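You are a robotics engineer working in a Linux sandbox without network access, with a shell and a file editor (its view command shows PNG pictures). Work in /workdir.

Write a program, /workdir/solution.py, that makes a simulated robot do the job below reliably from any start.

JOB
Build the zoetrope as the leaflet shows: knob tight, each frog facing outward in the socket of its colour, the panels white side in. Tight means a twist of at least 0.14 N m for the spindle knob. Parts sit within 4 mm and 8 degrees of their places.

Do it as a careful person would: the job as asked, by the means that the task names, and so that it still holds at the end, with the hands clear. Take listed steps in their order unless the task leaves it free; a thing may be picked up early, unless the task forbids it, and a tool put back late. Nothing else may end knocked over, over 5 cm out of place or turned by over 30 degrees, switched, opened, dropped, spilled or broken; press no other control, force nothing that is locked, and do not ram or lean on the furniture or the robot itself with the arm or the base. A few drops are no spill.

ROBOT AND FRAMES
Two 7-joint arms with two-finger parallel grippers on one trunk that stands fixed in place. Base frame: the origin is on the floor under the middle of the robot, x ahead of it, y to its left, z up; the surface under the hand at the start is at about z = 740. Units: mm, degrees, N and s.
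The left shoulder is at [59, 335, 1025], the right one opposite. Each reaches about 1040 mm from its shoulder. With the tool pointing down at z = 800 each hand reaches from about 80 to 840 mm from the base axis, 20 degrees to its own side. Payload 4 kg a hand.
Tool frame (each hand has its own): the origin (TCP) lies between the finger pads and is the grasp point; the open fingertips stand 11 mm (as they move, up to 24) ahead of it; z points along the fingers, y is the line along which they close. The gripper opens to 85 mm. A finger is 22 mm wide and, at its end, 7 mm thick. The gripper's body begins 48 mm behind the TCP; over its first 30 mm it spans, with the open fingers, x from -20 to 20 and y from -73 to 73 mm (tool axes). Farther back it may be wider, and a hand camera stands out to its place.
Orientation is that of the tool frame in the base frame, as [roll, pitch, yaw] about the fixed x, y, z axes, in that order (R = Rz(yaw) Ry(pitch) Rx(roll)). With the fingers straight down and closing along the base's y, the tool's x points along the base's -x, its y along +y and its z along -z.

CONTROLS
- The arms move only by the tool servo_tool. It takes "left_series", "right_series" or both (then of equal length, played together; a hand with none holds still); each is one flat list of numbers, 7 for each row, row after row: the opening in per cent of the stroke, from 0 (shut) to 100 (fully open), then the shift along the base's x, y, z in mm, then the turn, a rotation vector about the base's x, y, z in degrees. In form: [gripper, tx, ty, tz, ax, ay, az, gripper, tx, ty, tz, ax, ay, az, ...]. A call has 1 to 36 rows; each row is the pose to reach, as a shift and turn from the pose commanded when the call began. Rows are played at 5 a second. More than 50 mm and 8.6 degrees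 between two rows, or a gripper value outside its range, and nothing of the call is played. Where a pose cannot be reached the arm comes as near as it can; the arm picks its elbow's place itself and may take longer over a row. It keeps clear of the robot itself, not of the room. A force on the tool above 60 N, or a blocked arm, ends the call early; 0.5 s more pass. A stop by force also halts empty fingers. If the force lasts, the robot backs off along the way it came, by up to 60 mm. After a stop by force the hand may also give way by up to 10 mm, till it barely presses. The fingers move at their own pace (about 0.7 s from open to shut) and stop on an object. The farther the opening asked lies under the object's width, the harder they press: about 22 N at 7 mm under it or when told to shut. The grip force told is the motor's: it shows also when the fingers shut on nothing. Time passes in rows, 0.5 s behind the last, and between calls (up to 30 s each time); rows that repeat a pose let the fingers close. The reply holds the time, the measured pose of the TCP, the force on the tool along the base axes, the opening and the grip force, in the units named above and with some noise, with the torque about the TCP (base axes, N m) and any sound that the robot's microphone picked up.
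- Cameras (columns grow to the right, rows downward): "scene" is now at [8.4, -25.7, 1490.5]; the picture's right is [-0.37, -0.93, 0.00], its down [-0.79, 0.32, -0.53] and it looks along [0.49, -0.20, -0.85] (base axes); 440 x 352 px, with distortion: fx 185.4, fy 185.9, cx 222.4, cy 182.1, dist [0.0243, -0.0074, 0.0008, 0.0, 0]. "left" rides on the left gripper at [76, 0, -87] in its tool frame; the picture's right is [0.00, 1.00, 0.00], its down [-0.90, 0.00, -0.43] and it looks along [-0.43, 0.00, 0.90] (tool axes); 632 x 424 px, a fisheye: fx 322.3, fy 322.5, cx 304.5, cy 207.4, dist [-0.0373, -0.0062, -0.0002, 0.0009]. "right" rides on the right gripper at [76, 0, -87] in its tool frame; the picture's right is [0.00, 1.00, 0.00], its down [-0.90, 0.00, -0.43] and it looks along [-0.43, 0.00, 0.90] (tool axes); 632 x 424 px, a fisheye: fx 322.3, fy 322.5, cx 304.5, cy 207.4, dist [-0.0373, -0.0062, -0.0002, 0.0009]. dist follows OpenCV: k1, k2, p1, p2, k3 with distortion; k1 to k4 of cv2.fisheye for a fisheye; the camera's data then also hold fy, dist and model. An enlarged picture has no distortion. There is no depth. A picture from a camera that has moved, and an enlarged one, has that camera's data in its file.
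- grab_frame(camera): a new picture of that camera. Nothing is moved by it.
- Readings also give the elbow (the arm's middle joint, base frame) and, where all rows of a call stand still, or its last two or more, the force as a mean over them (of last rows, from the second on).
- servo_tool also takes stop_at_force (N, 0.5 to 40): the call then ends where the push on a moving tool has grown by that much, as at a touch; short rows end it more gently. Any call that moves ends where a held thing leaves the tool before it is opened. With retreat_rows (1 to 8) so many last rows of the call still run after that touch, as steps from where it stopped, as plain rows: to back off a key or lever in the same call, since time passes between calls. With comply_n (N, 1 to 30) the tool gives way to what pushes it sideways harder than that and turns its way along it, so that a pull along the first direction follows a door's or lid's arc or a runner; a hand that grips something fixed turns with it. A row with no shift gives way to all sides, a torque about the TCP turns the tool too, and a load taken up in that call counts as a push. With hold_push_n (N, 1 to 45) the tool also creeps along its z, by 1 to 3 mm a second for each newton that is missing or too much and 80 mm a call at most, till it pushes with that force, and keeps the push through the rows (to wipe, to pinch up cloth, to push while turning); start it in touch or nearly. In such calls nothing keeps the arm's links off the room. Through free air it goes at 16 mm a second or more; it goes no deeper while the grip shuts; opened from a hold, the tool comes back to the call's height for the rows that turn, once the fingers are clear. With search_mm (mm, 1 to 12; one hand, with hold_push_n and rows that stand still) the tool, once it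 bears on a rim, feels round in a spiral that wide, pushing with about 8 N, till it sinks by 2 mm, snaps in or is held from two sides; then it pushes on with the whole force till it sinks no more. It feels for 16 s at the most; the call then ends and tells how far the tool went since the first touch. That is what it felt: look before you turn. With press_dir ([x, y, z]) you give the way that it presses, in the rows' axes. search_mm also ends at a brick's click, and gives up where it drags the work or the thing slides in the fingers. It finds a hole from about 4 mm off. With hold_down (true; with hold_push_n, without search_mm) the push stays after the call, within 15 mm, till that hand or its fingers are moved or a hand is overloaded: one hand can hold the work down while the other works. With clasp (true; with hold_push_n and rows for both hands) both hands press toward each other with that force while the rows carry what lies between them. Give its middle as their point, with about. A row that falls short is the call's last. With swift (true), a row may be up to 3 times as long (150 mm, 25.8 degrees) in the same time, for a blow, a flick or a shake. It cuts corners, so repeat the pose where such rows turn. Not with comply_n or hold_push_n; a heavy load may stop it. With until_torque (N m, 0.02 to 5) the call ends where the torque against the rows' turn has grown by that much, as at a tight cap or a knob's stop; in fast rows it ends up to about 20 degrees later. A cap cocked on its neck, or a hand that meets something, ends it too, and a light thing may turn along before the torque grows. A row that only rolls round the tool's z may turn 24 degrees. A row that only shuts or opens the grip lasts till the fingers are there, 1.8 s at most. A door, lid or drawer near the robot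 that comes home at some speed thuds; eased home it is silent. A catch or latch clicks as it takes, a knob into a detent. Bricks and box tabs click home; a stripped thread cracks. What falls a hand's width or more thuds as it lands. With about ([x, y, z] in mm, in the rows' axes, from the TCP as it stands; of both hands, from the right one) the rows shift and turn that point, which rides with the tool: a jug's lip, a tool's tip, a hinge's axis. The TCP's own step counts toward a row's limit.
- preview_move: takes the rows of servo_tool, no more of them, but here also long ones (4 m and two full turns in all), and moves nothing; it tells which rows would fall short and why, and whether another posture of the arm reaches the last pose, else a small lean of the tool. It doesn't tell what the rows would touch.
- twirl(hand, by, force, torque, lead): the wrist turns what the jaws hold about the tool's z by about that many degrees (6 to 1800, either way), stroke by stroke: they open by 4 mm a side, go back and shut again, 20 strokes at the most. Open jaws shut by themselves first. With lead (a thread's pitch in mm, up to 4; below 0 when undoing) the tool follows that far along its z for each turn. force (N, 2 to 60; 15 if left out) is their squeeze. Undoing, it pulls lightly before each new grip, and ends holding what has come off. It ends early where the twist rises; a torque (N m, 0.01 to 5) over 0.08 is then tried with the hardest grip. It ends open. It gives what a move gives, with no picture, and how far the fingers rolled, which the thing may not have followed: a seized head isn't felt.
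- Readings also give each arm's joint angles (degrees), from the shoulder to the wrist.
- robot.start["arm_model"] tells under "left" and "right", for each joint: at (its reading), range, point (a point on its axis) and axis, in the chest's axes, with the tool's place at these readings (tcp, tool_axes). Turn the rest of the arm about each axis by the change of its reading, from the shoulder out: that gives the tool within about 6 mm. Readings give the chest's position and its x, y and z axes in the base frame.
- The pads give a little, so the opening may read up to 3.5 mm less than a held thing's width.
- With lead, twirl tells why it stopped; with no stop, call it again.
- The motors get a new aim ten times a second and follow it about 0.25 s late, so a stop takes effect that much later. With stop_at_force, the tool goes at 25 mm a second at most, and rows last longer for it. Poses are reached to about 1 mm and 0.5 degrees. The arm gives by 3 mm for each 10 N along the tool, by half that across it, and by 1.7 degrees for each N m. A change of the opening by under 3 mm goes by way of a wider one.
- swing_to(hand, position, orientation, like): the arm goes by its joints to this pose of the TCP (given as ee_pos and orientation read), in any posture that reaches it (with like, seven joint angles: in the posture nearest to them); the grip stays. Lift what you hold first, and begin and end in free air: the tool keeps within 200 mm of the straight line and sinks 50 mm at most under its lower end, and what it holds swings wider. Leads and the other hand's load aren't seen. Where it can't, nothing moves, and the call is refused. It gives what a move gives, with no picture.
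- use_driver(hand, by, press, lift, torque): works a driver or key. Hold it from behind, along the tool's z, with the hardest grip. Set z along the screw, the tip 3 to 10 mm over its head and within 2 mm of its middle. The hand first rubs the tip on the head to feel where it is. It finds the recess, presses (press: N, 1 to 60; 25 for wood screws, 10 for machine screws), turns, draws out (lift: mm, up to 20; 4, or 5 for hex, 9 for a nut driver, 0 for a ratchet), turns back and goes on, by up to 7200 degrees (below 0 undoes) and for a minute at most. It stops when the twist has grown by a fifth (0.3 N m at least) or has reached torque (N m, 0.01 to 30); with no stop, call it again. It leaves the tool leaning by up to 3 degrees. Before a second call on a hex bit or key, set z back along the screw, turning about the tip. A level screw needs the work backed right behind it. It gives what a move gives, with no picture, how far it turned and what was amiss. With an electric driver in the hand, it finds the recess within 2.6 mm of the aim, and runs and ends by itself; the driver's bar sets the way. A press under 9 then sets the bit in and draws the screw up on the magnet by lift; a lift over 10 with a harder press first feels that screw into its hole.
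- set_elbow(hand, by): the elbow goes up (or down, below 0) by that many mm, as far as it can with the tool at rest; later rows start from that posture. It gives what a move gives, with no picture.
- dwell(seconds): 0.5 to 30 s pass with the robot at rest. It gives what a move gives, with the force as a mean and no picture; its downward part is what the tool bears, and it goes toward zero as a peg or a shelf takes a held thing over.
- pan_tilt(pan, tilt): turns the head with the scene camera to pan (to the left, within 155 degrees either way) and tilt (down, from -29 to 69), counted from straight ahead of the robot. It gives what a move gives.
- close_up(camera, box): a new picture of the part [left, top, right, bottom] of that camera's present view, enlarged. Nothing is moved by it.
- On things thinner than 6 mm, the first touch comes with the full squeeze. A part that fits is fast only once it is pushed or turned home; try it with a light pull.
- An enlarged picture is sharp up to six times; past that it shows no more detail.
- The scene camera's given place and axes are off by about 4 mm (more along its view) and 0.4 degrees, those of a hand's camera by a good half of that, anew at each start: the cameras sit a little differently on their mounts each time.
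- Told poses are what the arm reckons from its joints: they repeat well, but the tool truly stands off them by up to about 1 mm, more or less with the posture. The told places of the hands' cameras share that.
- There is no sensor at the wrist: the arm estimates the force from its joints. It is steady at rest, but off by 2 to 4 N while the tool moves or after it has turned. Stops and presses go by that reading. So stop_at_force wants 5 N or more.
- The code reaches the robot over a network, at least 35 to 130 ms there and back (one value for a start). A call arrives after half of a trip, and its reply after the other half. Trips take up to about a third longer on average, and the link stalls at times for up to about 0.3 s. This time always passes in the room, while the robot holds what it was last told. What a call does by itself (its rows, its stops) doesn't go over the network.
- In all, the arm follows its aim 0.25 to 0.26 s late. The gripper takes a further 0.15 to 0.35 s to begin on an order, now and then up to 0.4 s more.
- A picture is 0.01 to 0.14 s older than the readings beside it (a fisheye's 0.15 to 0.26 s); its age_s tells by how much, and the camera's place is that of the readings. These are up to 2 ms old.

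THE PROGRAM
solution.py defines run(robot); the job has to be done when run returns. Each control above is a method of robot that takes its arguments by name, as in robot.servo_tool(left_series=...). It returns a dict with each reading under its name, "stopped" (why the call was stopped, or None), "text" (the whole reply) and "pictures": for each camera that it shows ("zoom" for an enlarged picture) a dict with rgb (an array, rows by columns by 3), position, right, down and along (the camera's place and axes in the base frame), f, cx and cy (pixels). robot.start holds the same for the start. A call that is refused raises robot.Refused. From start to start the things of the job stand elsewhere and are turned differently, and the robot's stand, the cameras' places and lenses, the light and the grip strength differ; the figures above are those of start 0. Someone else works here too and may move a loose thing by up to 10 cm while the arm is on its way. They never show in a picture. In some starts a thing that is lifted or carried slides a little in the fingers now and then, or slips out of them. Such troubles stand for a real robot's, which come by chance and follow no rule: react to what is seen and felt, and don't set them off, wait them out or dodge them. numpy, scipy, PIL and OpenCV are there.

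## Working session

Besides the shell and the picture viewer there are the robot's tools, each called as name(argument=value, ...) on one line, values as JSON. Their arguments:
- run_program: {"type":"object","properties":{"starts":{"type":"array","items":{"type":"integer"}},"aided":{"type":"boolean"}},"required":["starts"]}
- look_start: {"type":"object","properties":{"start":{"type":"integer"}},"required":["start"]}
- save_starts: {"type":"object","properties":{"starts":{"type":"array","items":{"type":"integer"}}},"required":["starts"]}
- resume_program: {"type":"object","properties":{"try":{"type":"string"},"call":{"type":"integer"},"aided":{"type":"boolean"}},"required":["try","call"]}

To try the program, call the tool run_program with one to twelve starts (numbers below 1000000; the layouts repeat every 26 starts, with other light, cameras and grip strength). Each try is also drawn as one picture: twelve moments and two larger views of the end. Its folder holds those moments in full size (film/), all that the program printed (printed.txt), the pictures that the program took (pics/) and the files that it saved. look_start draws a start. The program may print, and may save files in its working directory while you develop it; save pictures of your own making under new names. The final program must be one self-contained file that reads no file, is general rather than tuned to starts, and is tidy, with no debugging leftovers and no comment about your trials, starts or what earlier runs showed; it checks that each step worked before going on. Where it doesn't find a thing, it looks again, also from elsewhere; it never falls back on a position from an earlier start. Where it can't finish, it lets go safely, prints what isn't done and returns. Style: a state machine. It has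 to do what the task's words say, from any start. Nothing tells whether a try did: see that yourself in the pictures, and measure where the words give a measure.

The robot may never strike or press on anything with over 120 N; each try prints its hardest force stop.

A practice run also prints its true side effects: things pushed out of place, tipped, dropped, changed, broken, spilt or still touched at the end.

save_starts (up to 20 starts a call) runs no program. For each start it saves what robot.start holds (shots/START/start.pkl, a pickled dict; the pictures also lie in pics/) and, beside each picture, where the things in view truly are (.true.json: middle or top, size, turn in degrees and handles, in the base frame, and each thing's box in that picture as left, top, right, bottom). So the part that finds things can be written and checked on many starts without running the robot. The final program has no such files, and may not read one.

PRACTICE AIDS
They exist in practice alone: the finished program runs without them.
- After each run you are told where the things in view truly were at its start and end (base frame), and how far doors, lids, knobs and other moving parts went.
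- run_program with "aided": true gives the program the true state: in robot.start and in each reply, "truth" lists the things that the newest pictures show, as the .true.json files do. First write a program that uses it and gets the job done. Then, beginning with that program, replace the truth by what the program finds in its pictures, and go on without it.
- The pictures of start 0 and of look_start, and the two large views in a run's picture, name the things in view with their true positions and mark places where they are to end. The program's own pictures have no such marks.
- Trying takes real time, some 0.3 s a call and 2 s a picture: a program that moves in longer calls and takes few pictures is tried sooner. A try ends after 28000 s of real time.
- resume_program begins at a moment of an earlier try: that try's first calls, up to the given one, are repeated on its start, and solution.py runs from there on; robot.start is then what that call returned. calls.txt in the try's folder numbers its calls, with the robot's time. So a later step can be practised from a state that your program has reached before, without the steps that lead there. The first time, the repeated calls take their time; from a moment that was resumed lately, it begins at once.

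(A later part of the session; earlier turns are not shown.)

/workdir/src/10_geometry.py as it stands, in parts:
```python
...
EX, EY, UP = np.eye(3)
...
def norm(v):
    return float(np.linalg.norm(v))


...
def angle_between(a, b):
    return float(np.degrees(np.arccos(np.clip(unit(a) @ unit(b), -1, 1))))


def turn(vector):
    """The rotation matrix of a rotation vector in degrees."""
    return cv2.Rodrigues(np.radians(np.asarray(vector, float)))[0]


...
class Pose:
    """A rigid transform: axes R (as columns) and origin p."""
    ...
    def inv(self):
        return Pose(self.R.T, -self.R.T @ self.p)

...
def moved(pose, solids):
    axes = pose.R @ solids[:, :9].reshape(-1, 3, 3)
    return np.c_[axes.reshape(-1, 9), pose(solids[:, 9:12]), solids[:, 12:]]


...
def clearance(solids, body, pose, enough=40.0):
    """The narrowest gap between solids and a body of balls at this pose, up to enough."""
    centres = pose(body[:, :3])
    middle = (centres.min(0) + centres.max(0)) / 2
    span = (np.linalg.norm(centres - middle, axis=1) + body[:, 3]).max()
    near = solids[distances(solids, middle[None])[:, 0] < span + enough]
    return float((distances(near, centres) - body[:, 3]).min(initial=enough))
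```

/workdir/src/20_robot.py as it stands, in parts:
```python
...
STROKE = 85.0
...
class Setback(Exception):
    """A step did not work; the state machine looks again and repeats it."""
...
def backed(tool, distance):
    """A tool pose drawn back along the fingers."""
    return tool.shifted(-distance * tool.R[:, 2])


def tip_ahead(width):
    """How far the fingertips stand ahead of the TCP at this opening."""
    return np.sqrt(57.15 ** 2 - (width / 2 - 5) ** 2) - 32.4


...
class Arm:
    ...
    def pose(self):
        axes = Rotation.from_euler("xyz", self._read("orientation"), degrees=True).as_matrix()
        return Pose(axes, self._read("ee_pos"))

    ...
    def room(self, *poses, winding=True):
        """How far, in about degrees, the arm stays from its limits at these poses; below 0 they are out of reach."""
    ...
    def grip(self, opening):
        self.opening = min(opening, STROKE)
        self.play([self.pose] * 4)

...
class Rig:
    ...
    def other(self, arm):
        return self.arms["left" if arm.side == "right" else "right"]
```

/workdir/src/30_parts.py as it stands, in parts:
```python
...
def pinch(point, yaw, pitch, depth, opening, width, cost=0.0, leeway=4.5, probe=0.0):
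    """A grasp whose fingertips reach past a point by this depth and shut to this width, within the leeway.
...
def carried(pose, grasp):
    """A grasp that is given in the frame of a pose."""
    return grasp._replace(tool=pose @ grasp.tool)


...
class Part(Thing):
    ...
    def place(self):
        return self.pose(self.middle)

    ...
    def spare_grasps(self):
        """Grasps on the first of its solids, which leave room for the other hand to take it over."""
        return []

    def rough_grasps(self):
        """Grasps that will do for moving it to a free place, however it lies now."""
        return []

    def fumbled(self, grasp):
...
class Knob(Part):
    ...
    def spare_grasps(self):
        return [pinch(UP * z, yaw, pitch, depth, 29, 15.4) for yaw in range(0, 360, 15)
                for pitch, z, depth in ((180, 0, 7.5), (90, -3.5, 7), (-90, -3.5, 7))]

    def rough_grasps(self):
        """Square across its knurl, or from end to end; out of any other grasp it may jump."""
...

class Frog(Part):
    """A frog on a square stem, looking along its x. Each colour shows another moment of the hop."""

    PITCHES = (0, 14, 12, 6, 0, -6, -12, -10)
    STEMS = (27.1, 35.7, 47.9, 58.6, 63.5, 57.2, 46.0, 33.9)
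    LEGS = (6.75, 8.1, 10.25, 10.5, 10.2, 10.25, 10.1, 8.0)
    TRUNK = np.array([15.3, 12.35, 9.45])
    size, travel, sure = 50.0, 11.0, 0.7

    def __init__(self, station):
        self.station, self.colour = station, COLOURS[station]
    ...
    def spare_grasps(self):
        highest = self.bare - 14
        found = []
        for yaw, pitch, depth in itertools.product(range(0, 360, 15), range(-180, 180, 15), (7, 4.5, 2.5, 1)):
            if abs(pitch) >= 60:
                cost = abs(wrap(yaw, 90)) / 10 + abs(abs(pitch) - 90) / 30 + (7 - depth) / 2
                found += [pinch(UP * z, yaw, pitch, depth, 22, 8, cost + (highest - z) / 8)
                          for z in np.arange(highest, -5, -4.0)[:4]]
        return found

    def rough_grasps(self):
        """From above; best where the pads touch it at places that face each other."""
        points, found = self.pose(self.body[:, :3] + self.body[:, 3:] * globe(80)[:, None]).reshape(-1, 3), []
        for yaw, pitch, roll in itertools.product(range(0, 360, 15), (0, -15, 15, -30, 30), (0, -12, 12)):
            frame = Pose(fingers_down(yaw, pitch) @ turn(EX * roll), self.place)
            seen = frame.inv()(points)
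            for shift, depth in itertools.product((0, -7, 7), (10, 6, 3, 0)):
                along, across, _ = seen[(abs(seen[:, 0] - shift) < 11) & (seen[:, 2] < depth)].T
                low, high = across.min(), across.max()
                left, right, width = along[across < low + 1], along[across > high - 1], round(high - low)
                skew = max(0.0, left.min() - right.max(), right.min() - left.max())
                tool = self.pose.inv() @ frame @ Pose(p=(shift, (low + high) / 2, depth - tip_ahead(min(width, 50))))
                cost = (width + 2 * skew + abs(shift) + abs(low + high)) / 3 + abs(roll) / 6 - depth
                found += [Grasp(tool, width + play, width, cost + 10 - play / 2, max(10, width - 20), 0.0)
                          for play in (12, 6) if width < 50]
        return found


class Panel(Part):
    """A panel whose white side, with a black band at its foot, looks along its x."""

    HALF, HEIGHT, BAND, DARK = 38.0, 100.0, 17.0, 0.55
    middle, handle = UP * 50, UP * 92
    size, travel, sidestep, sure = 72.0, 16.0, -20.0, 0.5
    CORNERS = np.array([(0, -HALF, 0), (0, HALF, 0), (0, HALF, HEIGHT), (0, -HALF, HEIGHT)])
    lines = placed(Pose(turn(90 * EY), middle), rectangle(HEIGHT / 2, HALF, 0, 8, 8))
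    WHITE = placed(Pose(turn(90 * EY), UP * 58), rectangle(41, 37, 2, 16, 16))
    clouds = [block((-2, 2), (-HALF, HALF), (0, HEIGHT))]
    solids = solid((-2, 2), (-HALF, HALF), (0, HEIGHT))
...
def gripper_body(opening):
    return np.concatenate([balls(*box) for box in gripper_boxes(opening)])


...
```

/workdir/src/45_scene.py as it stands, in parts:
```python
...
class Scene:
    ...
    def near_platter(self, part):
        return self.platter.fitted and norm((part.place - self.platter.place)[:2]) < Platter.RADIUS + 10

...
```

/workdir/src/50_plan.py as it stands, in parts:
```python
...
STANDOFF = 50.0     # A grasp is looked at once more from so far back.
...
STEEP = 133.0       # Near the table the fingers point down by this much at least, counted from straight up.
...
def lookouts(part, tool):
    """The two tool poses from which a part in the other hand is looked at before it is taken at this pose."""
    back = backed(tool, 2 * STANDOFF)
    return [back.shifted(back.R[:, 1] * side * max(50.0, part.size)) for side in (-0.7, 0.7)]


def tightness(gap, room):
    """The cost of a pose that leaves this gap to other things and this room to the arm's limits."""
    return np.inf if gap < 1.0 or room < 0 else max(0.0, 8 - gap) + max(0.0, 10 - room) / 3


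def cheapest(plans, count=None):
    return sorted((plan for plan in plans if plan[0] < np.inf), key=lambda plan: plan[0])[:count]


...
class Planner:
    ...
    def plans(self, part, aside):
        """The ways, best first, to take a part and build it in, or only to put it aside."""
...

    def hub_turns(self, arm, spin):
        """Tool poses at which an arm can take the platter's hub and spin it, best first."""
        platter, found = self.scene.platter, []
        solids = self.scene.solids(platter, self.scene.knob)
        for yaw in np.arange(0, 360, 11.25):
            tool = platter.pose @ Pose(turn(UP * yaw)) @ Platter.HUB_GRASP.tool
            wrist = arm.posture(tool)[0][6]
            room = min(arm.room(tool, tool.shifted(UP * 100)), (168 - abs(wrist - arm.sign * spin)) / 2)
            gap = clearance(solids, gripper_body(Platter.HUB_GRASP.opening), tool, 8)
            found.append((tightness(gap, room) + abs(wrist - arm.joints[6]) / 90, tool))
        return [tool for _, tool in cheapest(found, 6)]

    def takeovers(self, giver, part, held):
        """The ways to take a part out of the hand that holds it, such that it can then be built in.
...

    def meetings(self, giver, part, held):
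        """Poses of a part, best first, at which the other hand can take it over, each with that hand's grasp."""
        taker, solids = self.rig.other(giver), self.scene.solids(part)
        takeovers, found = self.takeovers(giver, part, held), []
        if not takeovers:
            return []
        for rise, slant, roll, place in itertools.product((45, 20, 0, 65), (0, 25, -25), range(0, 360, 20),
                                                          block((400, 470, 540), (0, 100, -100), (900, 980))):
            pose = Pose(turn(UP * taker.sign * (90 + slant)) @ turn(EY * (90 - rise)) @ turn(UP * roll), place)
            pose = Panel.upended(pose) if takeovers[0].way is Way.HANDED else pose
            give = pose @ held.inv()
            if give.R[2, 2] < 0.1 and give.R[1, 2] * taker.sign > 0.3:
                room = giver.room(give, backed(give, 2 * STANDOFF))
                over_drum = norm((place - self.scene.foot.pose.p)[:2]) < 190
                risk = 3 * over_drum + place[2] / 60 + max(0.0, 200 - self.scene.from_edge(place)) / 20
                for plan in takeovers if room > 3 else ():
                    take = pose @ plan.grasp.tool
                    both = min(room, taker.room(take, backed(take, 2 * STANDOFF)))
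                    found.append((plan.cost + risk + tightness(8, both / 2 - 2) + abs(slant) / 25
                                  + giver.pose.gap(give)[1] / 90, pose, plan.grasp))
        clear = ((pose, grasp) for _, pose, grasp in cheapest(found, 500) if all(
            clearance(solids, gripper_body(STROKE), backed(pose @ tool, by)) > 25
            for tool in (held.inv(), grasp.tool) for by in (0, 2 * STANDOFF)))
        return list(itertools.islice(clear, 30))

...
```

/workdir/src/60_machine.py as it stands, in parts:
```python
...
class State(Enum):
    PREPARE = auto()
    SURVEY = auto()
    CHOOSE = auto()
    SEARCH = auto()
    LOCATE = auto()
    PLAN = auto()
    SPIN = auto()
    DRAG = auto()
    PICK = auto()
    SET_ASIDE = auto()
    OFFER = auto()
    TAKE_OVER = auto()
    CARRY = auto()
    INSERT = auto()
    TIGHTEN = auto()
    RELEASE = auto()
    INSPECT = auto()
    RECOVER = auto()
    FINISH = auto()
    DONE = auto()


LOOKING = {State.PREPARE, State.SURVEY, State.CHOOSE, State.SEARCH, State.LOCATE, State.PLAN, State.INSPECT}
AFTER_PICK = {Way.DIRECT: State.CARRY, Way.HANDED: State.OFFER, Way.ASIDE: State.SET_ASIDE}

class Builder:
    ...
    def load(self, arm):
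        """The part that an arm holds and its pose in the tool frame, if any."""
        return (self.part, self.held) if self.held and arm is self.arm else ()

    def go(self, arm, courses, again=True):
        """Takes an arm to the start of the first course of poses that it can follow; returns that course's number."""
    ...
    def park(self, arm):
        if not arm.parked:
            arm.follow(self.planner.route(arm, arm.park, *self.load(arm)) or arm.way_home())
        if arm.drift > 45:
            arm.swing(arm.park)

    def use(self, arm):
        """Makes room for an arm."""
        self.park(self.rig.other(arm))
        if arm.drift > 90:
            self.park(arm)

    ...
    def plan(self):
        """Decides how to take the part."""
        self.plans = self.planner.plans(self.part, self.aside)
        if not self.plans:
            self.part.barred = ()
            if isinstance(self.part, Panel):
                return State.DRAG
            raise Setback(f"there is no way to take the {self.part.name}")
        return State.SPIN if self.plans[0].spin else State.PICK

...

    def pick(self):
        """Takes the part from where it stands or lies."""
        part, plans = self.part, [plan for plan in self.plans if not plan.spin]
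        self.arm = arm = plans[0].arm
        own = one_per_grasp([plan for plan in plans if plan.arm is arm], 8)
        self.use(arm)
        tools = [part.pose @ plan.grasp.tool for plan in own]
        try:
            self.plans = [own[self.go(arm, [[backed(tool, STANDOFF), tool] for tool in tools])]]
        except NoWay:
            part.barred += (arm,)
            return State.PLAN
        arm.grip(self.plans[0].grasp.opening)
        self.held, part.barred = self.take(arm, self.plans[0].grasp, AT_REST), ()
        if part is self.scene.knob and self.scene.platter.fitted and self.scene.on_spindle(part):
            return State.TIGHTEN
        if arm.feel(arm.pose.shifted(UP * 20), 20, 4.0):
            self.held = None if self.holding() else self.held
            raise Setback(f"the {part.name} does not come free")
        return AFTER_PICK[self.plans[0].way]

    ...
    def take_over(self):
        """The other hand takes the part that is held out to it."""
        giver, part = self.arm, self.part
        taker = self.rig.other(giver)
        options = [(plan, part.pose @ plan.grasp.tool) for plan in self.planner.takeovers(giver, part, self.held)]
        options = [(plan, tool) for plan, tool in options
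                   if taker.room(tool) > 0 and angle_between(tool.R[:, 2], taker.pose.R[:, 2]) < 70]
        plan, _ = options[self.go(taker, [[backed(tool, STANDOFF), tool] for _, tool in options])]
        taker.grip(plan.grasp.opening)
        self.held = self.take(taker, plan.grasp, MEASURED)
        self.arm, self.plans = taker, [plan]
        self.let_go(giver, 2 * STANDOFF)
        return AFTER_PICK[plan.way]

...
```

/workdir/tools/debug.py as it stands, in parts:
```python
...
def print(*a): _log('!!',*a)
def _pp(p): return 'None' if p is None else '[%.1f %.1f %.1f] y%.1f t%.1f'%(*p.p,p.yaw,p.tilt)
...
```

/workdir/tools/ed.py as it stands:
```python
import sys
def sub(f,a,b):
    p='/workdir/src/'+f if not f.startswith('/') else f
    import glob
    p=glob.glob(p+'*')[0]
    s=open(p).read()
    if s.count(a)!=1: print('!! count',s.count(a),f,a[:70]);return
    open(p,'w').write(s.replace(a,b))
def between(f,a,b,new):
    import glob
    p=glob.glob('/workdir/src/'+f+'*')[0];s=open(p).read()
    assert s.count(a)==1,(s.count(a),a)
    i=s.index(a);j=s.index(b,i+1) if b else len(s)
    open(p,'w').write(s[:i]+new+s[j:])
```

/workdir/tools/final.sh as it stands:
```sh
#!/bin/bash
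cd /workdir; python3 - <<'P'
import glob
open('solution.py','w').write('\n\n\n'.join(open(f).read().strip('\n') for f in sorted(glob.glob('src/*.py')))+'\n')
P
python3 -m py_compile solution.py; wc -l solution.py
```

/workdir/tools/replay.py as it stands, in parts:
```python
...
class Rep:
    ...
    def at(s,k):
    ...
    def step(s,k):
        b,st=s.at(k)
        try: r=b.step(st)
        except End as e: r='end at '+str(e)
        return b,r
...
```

```bash
cd /workdir/tools; cat > /tmp/e.py <<'E'
from ed import *
sub('60','        if arm.drift > 45:\n','        if arm.drift > 25:\n')
sub('60','        if arm.drift > 90:\n','        if arm.drift > 90 and not self.load(arm):\n')
between('60','        options = [(plan, part.pose @ plan.grasp.tool) for plan in self.planner.takeovers','        taker.grip(plan.grasp.opening)',
'''        plans = self.planner.within_reach(part, self.planner.takeovers(giver, part, self.held))
        tools = [part.pose @ plan.grasp.tool for plan in plans]
        plan = plans[self.go(taker, [[backed(tool, STANDOFF), tool] for tool in tools])]
''')
sub('50','''    def meetings(self, giver, part, held):''','''    def within_reach(self, part, takeovers):
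        """Those takeovers, best first, that the other hand can go on to from where it has looked at the part."""
        solids, found = self.scene.solids(part), []
        for plan in takeovers:
            arm, tool, body = plan.arm, part.pose @ plan.grasp.tool, gripper_body(plan.grasp.opening)
            if angle_between(tool.R[:, 2], arm.pose.R[:, 2]) < 70:
                gap = min(clearance(solids, body, backed(tool, by)) for by in (0, STANDOFF))
                cost = plan.cost + tightness(gap - 10, arm.room(tool)) + arm.pose.gap(tool)[1] / 30
                found.append(plan._replace(cost=cost))
        return cheapest(found)

    def meetings(self, giver, part, held):''')
between('50','        clear = ((pose, grasp) for _, pose, grasp in cheapest(found, 500)','        return list(itertools.islice(clear, 30))',
'''
        def is_clear(pose, grasp):
            stops = [backed(pose @ tool, by) for tool in (held.inv(), grasp.tool) for by in (0, 2 * STANDOFF)]
            return all(clearance(solids, gripper_body(STROKE), tool) > margin
                       for tools, margin in ((stops, 25), (lookouts(part, pose @ grasp.tool), 10)) for tool in tools)

        clear = ((pose, grasp) for _, pose, grasp in cheapest(found, 500) if is_clear(pose, grasp))
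''')
# generic rough grasps back to Part
import glob
p='/workdir/src/30_parts.py';s=open(p).read()
i=s.index('    def rough_grasps(self):\n        """From above; best');j=s.index('\n\nclass Panel')
body=s[i:j];s=s[:i].rstrip('\n')+'\n'+s[j:]
body=body.replace('"""From above; best where the pads touch it at places that face each other."""','"""Grasps for moving it to a free place, however it lies now; best where the pads\' contacts face each other."""')
old='''    def rough_grasps(self):
        """Grasps that will do for moving it to a free place, however it lies now."""
        return []
'''
assert s.count(old)==1
s=s.replace(old,body)
open(p,'w').write(s)
E
PYTHONPATH=$PYTHONPATH:. python3 /tmp/e.py; diff /workdir/backup/src_027/30_parts.py /workdir/src/30_parts.py | head -150; grep -n rough_grasps /workdir/backup/src_027/*.py
```

```text
20a21,25
> def carried(pose, grasp):
>     """A grasp that is given in the frame of a pose."""
>     return grasp._replace(tool=pose @ grasp.tool)
> 
> 
118c123
<         """Grasps from above, however it lies now, that will do for moving it to a free place."""
---
>         """Grasps for moving it to a free place, however it lies now; best where the pads' contacts face each other."""
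122c127
<             along, across, down = frame.inv()(points).T
---
>             seen = frame.inv()(points)
124,125c129,132
<                 low, high = np.sort(across[(abs(along - shift) < 11) & (down < depth)])[[0, -1]]
<                 width = round(high - low)
---
>                 along, across, _ = seen[(abs(seen[:, 0] - shift) < 11) & (seen[:, 2] < depth)].T
>                 low, high = across.min(), across.max()
>                 left, right, width = along[across < low + 1], along[across > high - 1], round(high - low)
>                 skew = max(0.0, left.min() - right.max(), right.min() - left.max())
127c134
<                 cost = (width + abs(shift) + abs(low + high)) / 3 + abs(roll) / 6 - depth
---
>                 cost = (width + 2 * skew + abs(shift) + abs(low + high)) / 3 + abs(roll) / 6 - depth
196a204,211
>     def rough_grasps(self):
>         """Square across its knurl, or from end to end; out of any other grasp it may jump."""
>         across = [(Pose(turn(UP * yaw), self.middle), 27.8) for yaw in range(0, 360, 15)]
>         lengthwise = [(Pose(turn(EX * side), UP * self.HEIGHT / 2), self.HEIGHT) for side in (-90, 90)]
>         return [carried(frame, pinch(np.zeros(3), 0, pitch, depth, width + play, width, 15 - depth - play / 3))
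>                 for frame, width in across + lengthwise
>                 for pitch, depth, play in itertools.product(range(0, 360, 15), (10, 6, 3), (14, 7))]
> 
310c325
<         return [grasp._replace(tool=self.upended(Pose()) @ grasp.tool) for grasp in grasps]
---
>         return [carried(self.upended(Pose()), grasp) for grasp in grasps]
321,322c336,340
<     def rough_grasps(self):
<         return []
---
>     def touches(self):
>         """Poses of the half-open fingers with both their tips on one of its faces."""
>         faces = [Pose(turn(45 * x * EY), (x, y, z)) for x, y, z in block((-2, 2), (0, -14, 14), (50, 26, 74))]
>         return [carried(face, pinch(np.zeros(3), yaw, pitch, 0, 28, 28, norm(face.p - self.middle) / 8))
>                 for face in faces for yaw in range(0, 360, 30) for pitch in (0, -20, 20)]
/workdir/backup/src_027/30_parts.py:117:    def rough_grasps(self):
/workdir/backup/src_027/30_parts.py:321:    def rough_grasps(self):
/workdir/backup/src_027/50_plan.py:199:                or then(Way.ASIDE, 40, self.picks(part, part.rough_grasps())))
```

```bash
cd /workdir/tools; cat > /tmp/e.py <<'E'
from ed import *
sub('30','''    def rough_grasps(self):
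        """Grasps for moving it to a free place, however it lies now; best where the pads' contacts face each other."""
''','''    def rough_grasps(self):
        """Grasps that will do for moving it to a free place, however it lies now."""
        return []

    def grasps_from_above(self):
        """Grasps across the middle of a small part; best where the pads touch it at places that face each other."""
''')
between('30','''    def rough_grasps(self):
        """Square across its knurl''','\n\nclass Frog','''    def rough_grasps(self):
        """If at all possible square across its knurl, or from end to end; out of other grasps it may jump."""
        across = [(Pose(turn(UP * yaw), self.middle), 27.8) for yaw in range(0, 360, 15)]
        lengthwise = [(Pose(turn(EX * side), UP * self.HEIGHT / 2), self.HEIGHT) for side in (-90, 90)]
        square = [carried(frame, pinch(np.zeros(3), 0, pitch, depth, width + play, width, 15 - depth - play / 3))
                  for frame, width in across + lengthwise
                  for pitch, depth, play in itertools.product(range(0, 360, 15), (10, 6, 3), (14, 7))]
        return square + [grasp._replace(cost=grasp.cost + 20) for grasp in self.grasps_from_above()]
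''')
sub('30','''                          for z in np.arange(highest, -5, -4.0)[:4]]
        return found
''','''                          for z in np.arange(highest, -5, -4.0)[:4]]
        return found

    def rough_grasps(self):
        return self.grasps_from_above()
''')
E
PYTHONPATH=$PYTHONPATH:. python3 /tmp/e.py; cat > /tmp/e.py <<'E'
from replay import *; import lib; from lib import _pp,_U; lib._log=lambda *a:None
import time
b,st=Rep(29,135).at(28); print(st,b.part.name,_pp(b.part.pose)); t=time.time()
pl=b.planner.plans(b.part,False); print(time.time()-t,[(round(p.cost,1),p.arm.side,p.way.name,p.grasp.width) for p in pl[:6]])
R=Rep(29,134)
for k in (77,80,83,96,112,123,126,182,223,257,279):
    b,st=R.at(k); giver=b.arm; taker=b.rig.other(giver)
    tk=b.planner.takeovers(giver,b.part,b.held); w=b.planner.within_reach(b.part,tk)
    print(k,st.name,b.part.name,len(tk),[(round(p.cost,1),round(taker.pose.gap(b.part.pose@p.grasp.tool)[1])) for p in tk[:5]],'->',[(round(p.cost,1),round(taker.pose.gap(b.part.pose@p.grasp.tool)[1])) for p in w[:5]])
E
PYTHONPATH=$PYTHONPATH:. python3 /tmp/e.py
```

```text
State.PLAN knob [479.7 -153.7 789.9] y145.1 t82.5
7.33595085144043 [(np.float64(82.0), 'right', 'ASIDE', 27), (np.float64(82.0), 'right', 'ASIDE', 27), (np.float64(82.3), 'right', 'ASIDE', 27), (np.float64(83.1), 'right', 'ASIDE', 27), (np.float64(83.1), 'right', 'ASIDE', 27), (np.float64(83.2), 'right', 'ASIDE', 29)]
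77 TAKE_OVER pink frog 10 [(6.9, 179), (6.9, 15), (7.3, 1), (8.4, 179), (8.4, 15)] -> [(7.3, 1), (8.8, 1), (9.6, 1), (11.1, 15)]
80 TAKE_OVER pink frog 10 [(6.9, 180), (6.9, 15), (7.3, 0), (8.4, 180), (8.4, 15)] -> [(7.3, 0), (8.8, 0), (9.6, 0), (11.1, 15)]
83 TAKE_OVER pink frog 10 [(6.9, 180), (6.9, 15), (7.3, 0), (8.4, 180), (8.4, 15)] -> [(7.3, 0), (8.8, 0), (9.6, 0), (11.1, 15)]
96 TAKE_OVER blue frog 10 [(4.6, 1), (4.7, 1), (6.1, 1), (6.2, 1), (6.5, 16)] -> [(4.7, 1), (4.7, 1), (6.2, 1), (6.2, 1), (7.0, 1)]
112 TAKE_OVER teal frog 10 [(4.0, 11), (4.0, 169), (5.5, 11), (5.5, 169), (5.8, 11)] -> [(4.3, 11), (5.8, 11), (6.2, 11), (6.6, 11), (9.6, 169)]
123 TAKE_OVER pink frog 10 [(6.9, 179), (6.9, 14), (7.6, 1), (8.4, 179), (8.4, 14)] -> [(7.6, 1), (9.1, 1), (9.7, 1), (11.0, 16)]
126 TAKE_OVER pink frog 10 [(6.9, 180), (6.9, 15), (7.6, 0), (8.4, 180), (8.4, 15)] -> [(7.6, 0), (9.1, 0), (9.6, 0), (11.0, 15)]
182 TAKE_OVER pink frog 10 [(6.9, 14), (6.9, 180), (7.3, 1), (8.4, 14), (8.4, 180)] -> [(7.3, 1), (8.8, 1), (9.6, 1), (11.1, 16)]
223 TAKE_OVER panel 6 6 [(0.5, 180), (0.5, 0), (3.5, 180), (3.5, 12), (6.5, 24)] -> [(0.5, 0), (3.9, 12), (6.5, 180), (7.3, 24), (9.5, 180)]
257 TAKE_OVER panel 3 5 [(0.5, 1), (np.float64(2.0), 180), (3.5, 13), (np.float64(4.1), 180), (6.5, 180)] -> [(0.5, 1), (3.9, 13), (np.float64(15.6), 180)]
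279 TAKE_OVER panel 2 3 [(0.5, 0), (3.5, 180), (6.5, 180)] -> [(0.5, 0), (9.5, 180), (12.5, 180)]
```

```bash
cd /workdir/tools; grep -n '^== 14[0-4]' ../runs/029_start134/trace.txt; python3 replay.py 29 134 142 2>&1 | tail -5
```

```text
954:== 140 RELEASE teal frog left t1353.0 w2209 [509.9 -22.3 778.7] y175.2 t0.3 m0.89 
962:== 141 CHOOSE teal frog left t1357.3 w2217 [509.7 -22.5 778.0] y175.4 t0.0 m0.89 
963:== 142 LOCATE blue frog left t1357.3 w2227 [556.0 -93.4 788.5] y13.7 t88.0 m0.97 
973:== 143 PLAN blue frog left t1368.7 w2248 [556.4 -94.1 796.8] y14.3 t95.2 m0.96 
975:== 144 RECOVER blue frog left t1368.7 w2257 [556.4 -94.1 796.8] y14.3 t95.2 m0.96 
    refit m0.95 d[ 0.1 -0.2  0.3] r[-0.   0.   0.1] tip [ 0.1 -0.2  0.3]
    refit m0.00 d[ 0. -0.  0.] r[0. 0. 0.] tip [0. 0. 0.]
    refit m0.00 d[ 0. -0.  0.] r[0. 0. 0.] tip [0. 0. 0.]
142 LOCATE -> State.PLAN [556.4 -94.1 796.8] y14.3 t95.2
```

View /workdir/pics/a.png

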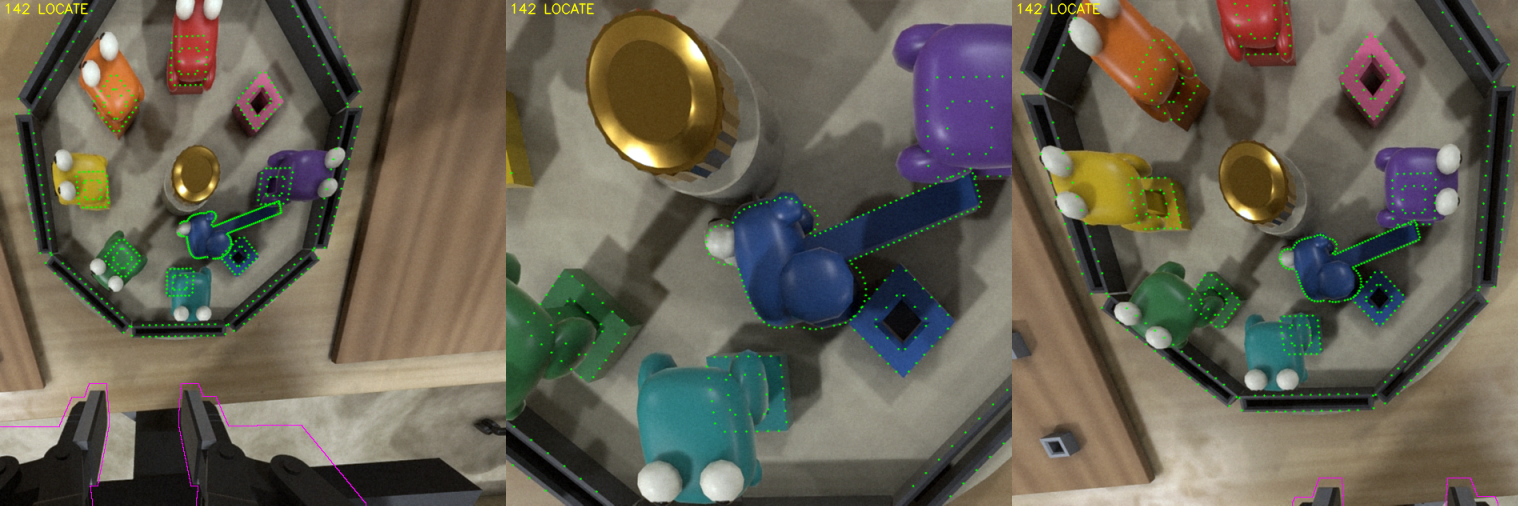

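```bash
cd /workdir/tools; cat > /tmp/e.py <<'E'
from replay import *; import lib; from lib import _pp,_U; lib._log=lambda *a:None
b,st=Rep(29,134).at(143); part=b.part; sc=b.scene
def study(gr,n=6):
    solids=sc.solids(part); res=[]
    for g in gr:
        tool=part.pose@g.tool
        if tool.tilt>STEEP:
            res.append((min(clearance(solids,gripper_body(o),backed(tool,by),8) for o,by in((g.opening,0),(g.width,0),(g.opening,20),(g.opening,50))),g,tool))
    res.sort(key=lambda r:-r[0])
    for gap,g,tool in res[:n]:
        print('%.1f'%gap,'z',g.tool((0,0,tip_ahead(g.width)))[2].round(1),'open',g.opening,'tilt %.0f'%tool.tilt,'room',[round(a.room(tool)) for a in b.arms],{t.name:round(c,1) for t in sc.things if t is not part and t.pose for c in [clearance(moved(t.pose,t.solids),gripper_body(g.opening),tool,8)] if c<4})
print(part.bare); study(part.spare_grasps()); print(); study(part.rough_grasps()); print()
study([pinch(UP*z,yaw,pitch,depth,op,8) for yaw in range(0,360,15) for pitch in range(-180,180,15) for depth in (4.5,1) for op in (15,) for z in np.arange(part.bare-8,-5,-4) if abs(pitch)>=45],12)
E
PYTHONPATH=$PYTHONPATH:. python3 /tmp/e.py
```

```text
37.723029269804364
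-2.1 z 23.7 open 22 tilt 146 room [-5, -14] {'platter': 2.2, 'knob': 2.5, 'purple frog': 0.8}
-2.1 z 23.7 open 22 tilt 146 room [-5, -14] {'platter': 2.2, 'knob': 2.5, 'purple frog': 0.8}
-2.2 z 23.7 open 22 tilt 146 room [-5, -14] {'platter': 2.7, 'knob': 2.4, 'purple frog': 1.0}
-2.2 z 23.7 open 22 tilt 146 room [-5, -14] {'platter': 2.7, 'knob': 2.4, 'purple frog': 1.0}
-2.3 z 23.7 open 22 tilt 161 room [19, 26] {'platter': 3.1, 'knob': -0.3, 'purple frog': 2.5}
-2.3 z 23.7 open 22 tilt 161 room [23, 26] {'platter': 3.1, 'knob': -0.3, 'purple frog': 2.5}

-1.1 z 52.1 open 44 tilt 148 room [5, -13] {'green frog': -1.1, 'purple frog': 1.9}
-1.1 z 52.1 open 44 tilt 148 room [5, -13] {'green frog': -1.1, 'purple frog': 1.9}
-1.4 z 52.2 open 44 tilt 148 room [6, -12] {'platter': 1.5, 'knob': 3.6, 'green frog': -1.4, 'teal frog': 2.7, 'purple frog': -0.0}
-1.4 z 52.2 open 44 tilt 148 room [6, -12] {'platter': 1.5, 'knob': 3.6, 'green frog': -1.4, 'teal frog': 2.7, 'purple frog': -0.0}
-2.0 z 62.5 open 50 tilt 168 room [49, 23] {'platter': -1.7, 'knob': 3.3, 'green frog': 3.1}
-2.0 z 62.5 open 50 tilt 168 room [4, 19] {'platter': -1.7, 'knob': 3.3, 'green frog': 3.1}

0.8 z 29.7 open 15 tilt 167 room [7, 25] {'platter': 1.7, 'knob': 1.8, 'purple frog': 0.8}
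0.8 z 29.7 open 15 tilt 167 room [32, 24] {'platter': 1.7, 'knob': 1.8, 'purple frog': 0.8}
-0.9 z 29.7 open 15 tilt 153 room [-3, 5] {'platter': -0.9, 'purple frog': 1.7}
-0.9 z 29.7 open 15 tilt 153 room [23, 1] {'platter': -0.9, 'purple frog': 1.7}
-1.1 z 25.7 open 15 tilt 153 room [-3, 4] {'platter': -1.0, 'purple frog': -1.1}
-1.1 z 25.7 open 15 tilt 153 room [24, 1] {'platter': -1.0, 'purple frog': -1.1}
-1.5 z 29.7 open 15 tilt 167 room [7, 24] {'platter': -1.5, 'knob': -0.6, 'purple frog': 1.3}
-1.5 z 29.7 open 15 tilt 167 room [31, 24] {'platter': -1.5, 'knob': -0.6, 'purple frog': 1.3}
-1.5 z 30.0 open 15 tilt 152 room [-6, -6] {'platter': -1.5, 'purple frog': -1.0}
-1.5 z 30.0 open 15 tilt 152 room [49, -6] {'platter': -1.5, 'purple frog': -1.0}
-1.6 z 25.7 open 15 tilt 146 room [-5, -14] {'platter': 3.6, 'knob': -0.6, 'purple frog': 1.2}
-1.6 z 25.7 open 15 tilt 146 room [-5, -14] {'platter': 3.6, 'knob': -0.6, 'purple frog': 1.2}
```

```bash
cd /workdir/tools; cat > /tmp/e.py <<'E'
from ed import *
sub('60','''            if isinstance(self.part, Panel):
                return State.DRAG
            raise Setback(f"there is no way to take the {self.part.name}")
        return State.SPIN''','''            return State.DRAG if isinstance(self.part, Panel) else State.MAKE_ROOM
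        return State.SPIN''')
sub('60','''    DRAG = auto()
''','''    DRAG = auto()
    MAKE_ROOM = auto()
''')
sub('60','''LOOKING = {State.PREPARE, State.SURVEY, State.CHOOSE, State.SEARCH, State.LOCATE, State.PLAN, State.INSPECT}
''','''LOOKING = {State.PREPARE, State.SURVEY, State.CHOOSE, State.SEARCH, State.LOCATE, State.PLAN, State.MAKE_ROOM,
           State.INSPECT}
''')
sub('60','''    def pick(self):
''','''    def make_room(self):
        """Turns to a built-in frog that must come out again, as it keeps the fingers from one that fell beside it."""
        neighbour = self.planner.hindrance(self.part)
        if not neighbour:
            raise Setback(f"there is no way to take the {self.part.name}")
        self.part.setbacks += 1
        self.part, self.aside, neighbour.fitted = neighbour, True, False
        return State.PLAN

    def pick(self):
''')
sub('50','''    def hub_turns(self, arm, spin):
''','''    def hindrance(self, part):
        """The built-in frog that is most in the way of the fingers at a part that lies in the drum, if any."""
        def cost_without(frog):
            pose, frog.pose = frog.pose, None
            plans, frog.pose = self.plans(part, True), pose
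            return plans[0].cost if plans else np.inf, norm(frog.place - part.place)

        in_drum = self.scene.near_platter(part) and part.place[2] > self.scene.platter.pose.p[2]
        near = [frog for frog in self.scene.frogs if in_drum and frog.fitted and norm(frog.place - part.place) < 85]
        return min(near, key=cost_without, default=None)

    def hub_turns(self, arm, spin):
''')
E
PYTHONPATH=$PYTHONPATH:. python3 /tmp/e.py; cat > /tmp/e.py <<'E'
from replay import *; import lib; from lib import _pp,_U; lib._log=lambda *a:None
import time
b,st=Rep(29,134).at(143); part=b.part; sc=b.scene
print([(f.name,round(norm(f.place-part.place))) for f in sc.frogs if f.fitted])
t=time.time(); s=b.step(st); print(s,time.time()-t); s=b.step(s); print(s,b.part.name,time.time()-t); s=b.step(s); print(s,[(round(p.cost,1),p.arm.side,p.way.name) for p in b.plans[:3]])
b.part.pose=None
print([(round(p.cost,1),p.arm.side,p.way.name,p.grasp.width) for p in b.planner.plans(part,False)[:3]])
E
PYTHONPATH=$PYTHONPATH:. python3 /tmp/e.py
```

```text
[('red frog', 101), ('orange frog', 102), ('yellow frog', 93), ('green frog', 77), ('teal frog', 63), ('purple frog', 70)]
State.MAKE_ROOM 7.740191698074341
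State.PLAN purple frog 26.948026657104492
State.PICK [(32.0, 'left', 'ASIDE'), (32.0, 'left', 'ASIDE'), (33.5, 'left', 'ASIDE')]
[(np.float64(37.2), 'left', 'HANDED', 8), (np.float64(37.2), 'left', 'HANDED', 8), (np.float64(37.8), 'left', 'HANDED', 8)]
```

```bash
cd /workdir; tools/final.sh; awk 'length>120{print FILENAME": "FNR": "length}' solution.py; python3 - <<'E'
import ast,re,collections
src=open('solution.py').read(); t=ast.parse(src)
names=collections.Counter(re.findall(r'[A-Za-z_]\w*',src))
for n in ast.walk(t):
    if isinstance(n,(ast.FunctionDef,ast.ClassDef)) and names[n.name]<2 and not n.name.startswith('__'): print('unused def',n.name)
    if isinstance(n,ast.Name) and isinstance(n.ctx,ast.Store) and names[n.id]<2: print('unused var',n.id,n.lineno)
    if isinstance(n,(ast.Import,ast.ImportFrom)):
        for a in n.names:
            if names[a.asname or a.name]<2: print('unused import',a.name)
    if isinstance(n,ast.FunctionDef):
        loads={m.id for m in ast.walk(n) if isinstance(m,ast.Name) and isinstance(m.ctx,ast.Load)}
        for m in ast.walk(n):
            if isinstance(m,ast.Name) and isinstance(m.ctx,ast.Store) and m.id not in loads and m.id!='_': print('unused local',n.name,m.id)
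        for a in n.args.args:
            if a.arg not in loads and a.arg!='self': print('unused arg',n.name,a.arg)
E
cat src/00_head.py src/15_colour.py; grep -n -i -E 'start [0-9]|trial|debug|earlier run|open\(|pickle|sleep' solution.py
```

```text
2898 solution.py
unused local blobs count
unused arg edges pose
unused arg edges view
unused def prepare
unused def choose
unused def search
unused def locate
unused def drag
unused def make_room
unused def set_aside
unused def offer
unused def take_over
unused def carry
unused def insert
unused def tighten
unused def release
unused def inspect
unused def recover
unused def finish
"""Builds the zoetrope: platter on the spindle, knob tight, eight frogs, eight panels.

Every part is found in the head camera's survey, measured from close by with a
hand camera, picked up, measured again in the hand, lowered until it is felt to
be home, and checked in a last picture. The state machine is at the end.
Units are mm, degrees and N.
"""

import contextlib
import copy
import functools
import itertools
from collections import namedtuple
from enum import Enum, auto

import cv2
import numpy as np
from scipy.spatial.transform import Rotation
# --------------------------------------------------------------------------
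# Colours
# --------------------------------------------------------------------------

COLOURS = ("red", "orange", "yellow", "green", "teal", "blue", "purple", "pink")

# Samples of each colour, as View.tints gives them once the camera's cast is taken out.
TINTS = {
    "red": [(0.62, -0.02), (0.9, -0.08), (1.2, -0.2)], "orange": [(0.5, -0.55), (0.58, -0.85), (0.68, -1.3)],
    "yellow": [(0.03, -0.65), (0.1, -1.0), (0.17, -1.4)], "green": [(-0.3, -0.25), (-0.55, -0.48)],
    "teal": [(-0.33, -0.01), (-0.75, 0.0)], "blue": [(-0.16, 0.27), (-0.45, 0.52)],
    "purple": [(0.14, 0.33), (0.35, 0.65)], "pink": [(0.38, 0.2), (0.65, 0.24), (0.9, 0.3)],
    "brass": [(0.25, -0.7), (0.33, -1.0), (0.4, -1.35)],
    "plain": [(-0.02, 0.03), (0.0, -0.15), (0.06, -0.35), (0.2, -0.42), (0.13, 0.0), (0.3, -0.17), (0.42, -0.3)],
}


def _tint_table():
    names = np.array([name for name, samples in TINTS.items() for _ in samples])
    samples = np.concatenate(list(TINTS.values()))
    grid = np.stack(np.meshgrid(*[np.arange(-100, 100) / 50] * 2, indexing="ij"), -1)
    return names[np.linalg.norm(grid[:, :, None] - samples, axis=-1).argmin(-1)]


TINT_NAMES = _tint_table()


def coloured(view, *names):
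    """The mask of the pixels that have one of these colours."""
    cell = np.clip(np.round(view.tints * 50) + 100, 0, 199).astype(int)
    return np.isin(TINT_NAMES, names).astype(np.uint8)[cell[..., 0], cell[..., 1]]


def disc(diameter):
    return cv2.getStructuringElement(cv2.MORPH_ELLIPSE, (2 * int(diameter / 2) + 1,) * 2)


def centroid(mask):
    moments = cv2.moments(mask)
    return np.array([moments["m10"], moments["m01"]]) / max(moments["m00"], 1e-6)


def main_patch(mask, weights, reach):
    """That patch of a mask which has the most weight within about so many pixels of the picture's middle."""
    count, labels, _, centres = cv2.connectedComponentsWithStats(mask)
    off = np.nan_to_num(np.linalg.norm(centres - np.divide(mask.shape[::-1], 2), axis=1)) / reach
    return labels == np.argmax(np.bincount(labels.ravel(), weights.ravel(), count) * np.exp(-off ** 2))


Blob = namedtuple("Blob", "place area mask")


def blobs(view, mask, z, least, gap=2.5):
    """The patches of a mask, largest first, with place and area as if they lay at height z."""
    below = view.on_level(view.size / 2, z)
    scale = view.scale(below)
    mask = cv2.morphologyEx(mask, cv2.MORPH_OPEN, disc(max(2.0, 1.2 * scale)))
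    count, labels, stats, centres = cv2.connectedComponentsWithStats(
        cv2.morphologyEx(mask, cv2.MORPH_CLOSE, disc(gap * scale)))
    found = []
    for k in np.nonzero(stats[1:, cv2.CC_STAT_AREA] > 12)[0] + 1:
        corners = view.on_level(centres[k] + [(0, 0), (1, 0), (0, 1)], z)
        area = stats[k, cv2.CC_STAT_AREA] * (norm(corners[0] - view.pose.p) ** 2
                                             * norm(np.cross(*np.diff(unit(corners - view.pose.p), axis=0))))
        if area >= least and view.rays(centres[k])[2] < -0.3:
            found.append(Blob(corners[0], area, (labels == k) * mask))
    return sorted(found, key=lambda blob: -blob.area)
```

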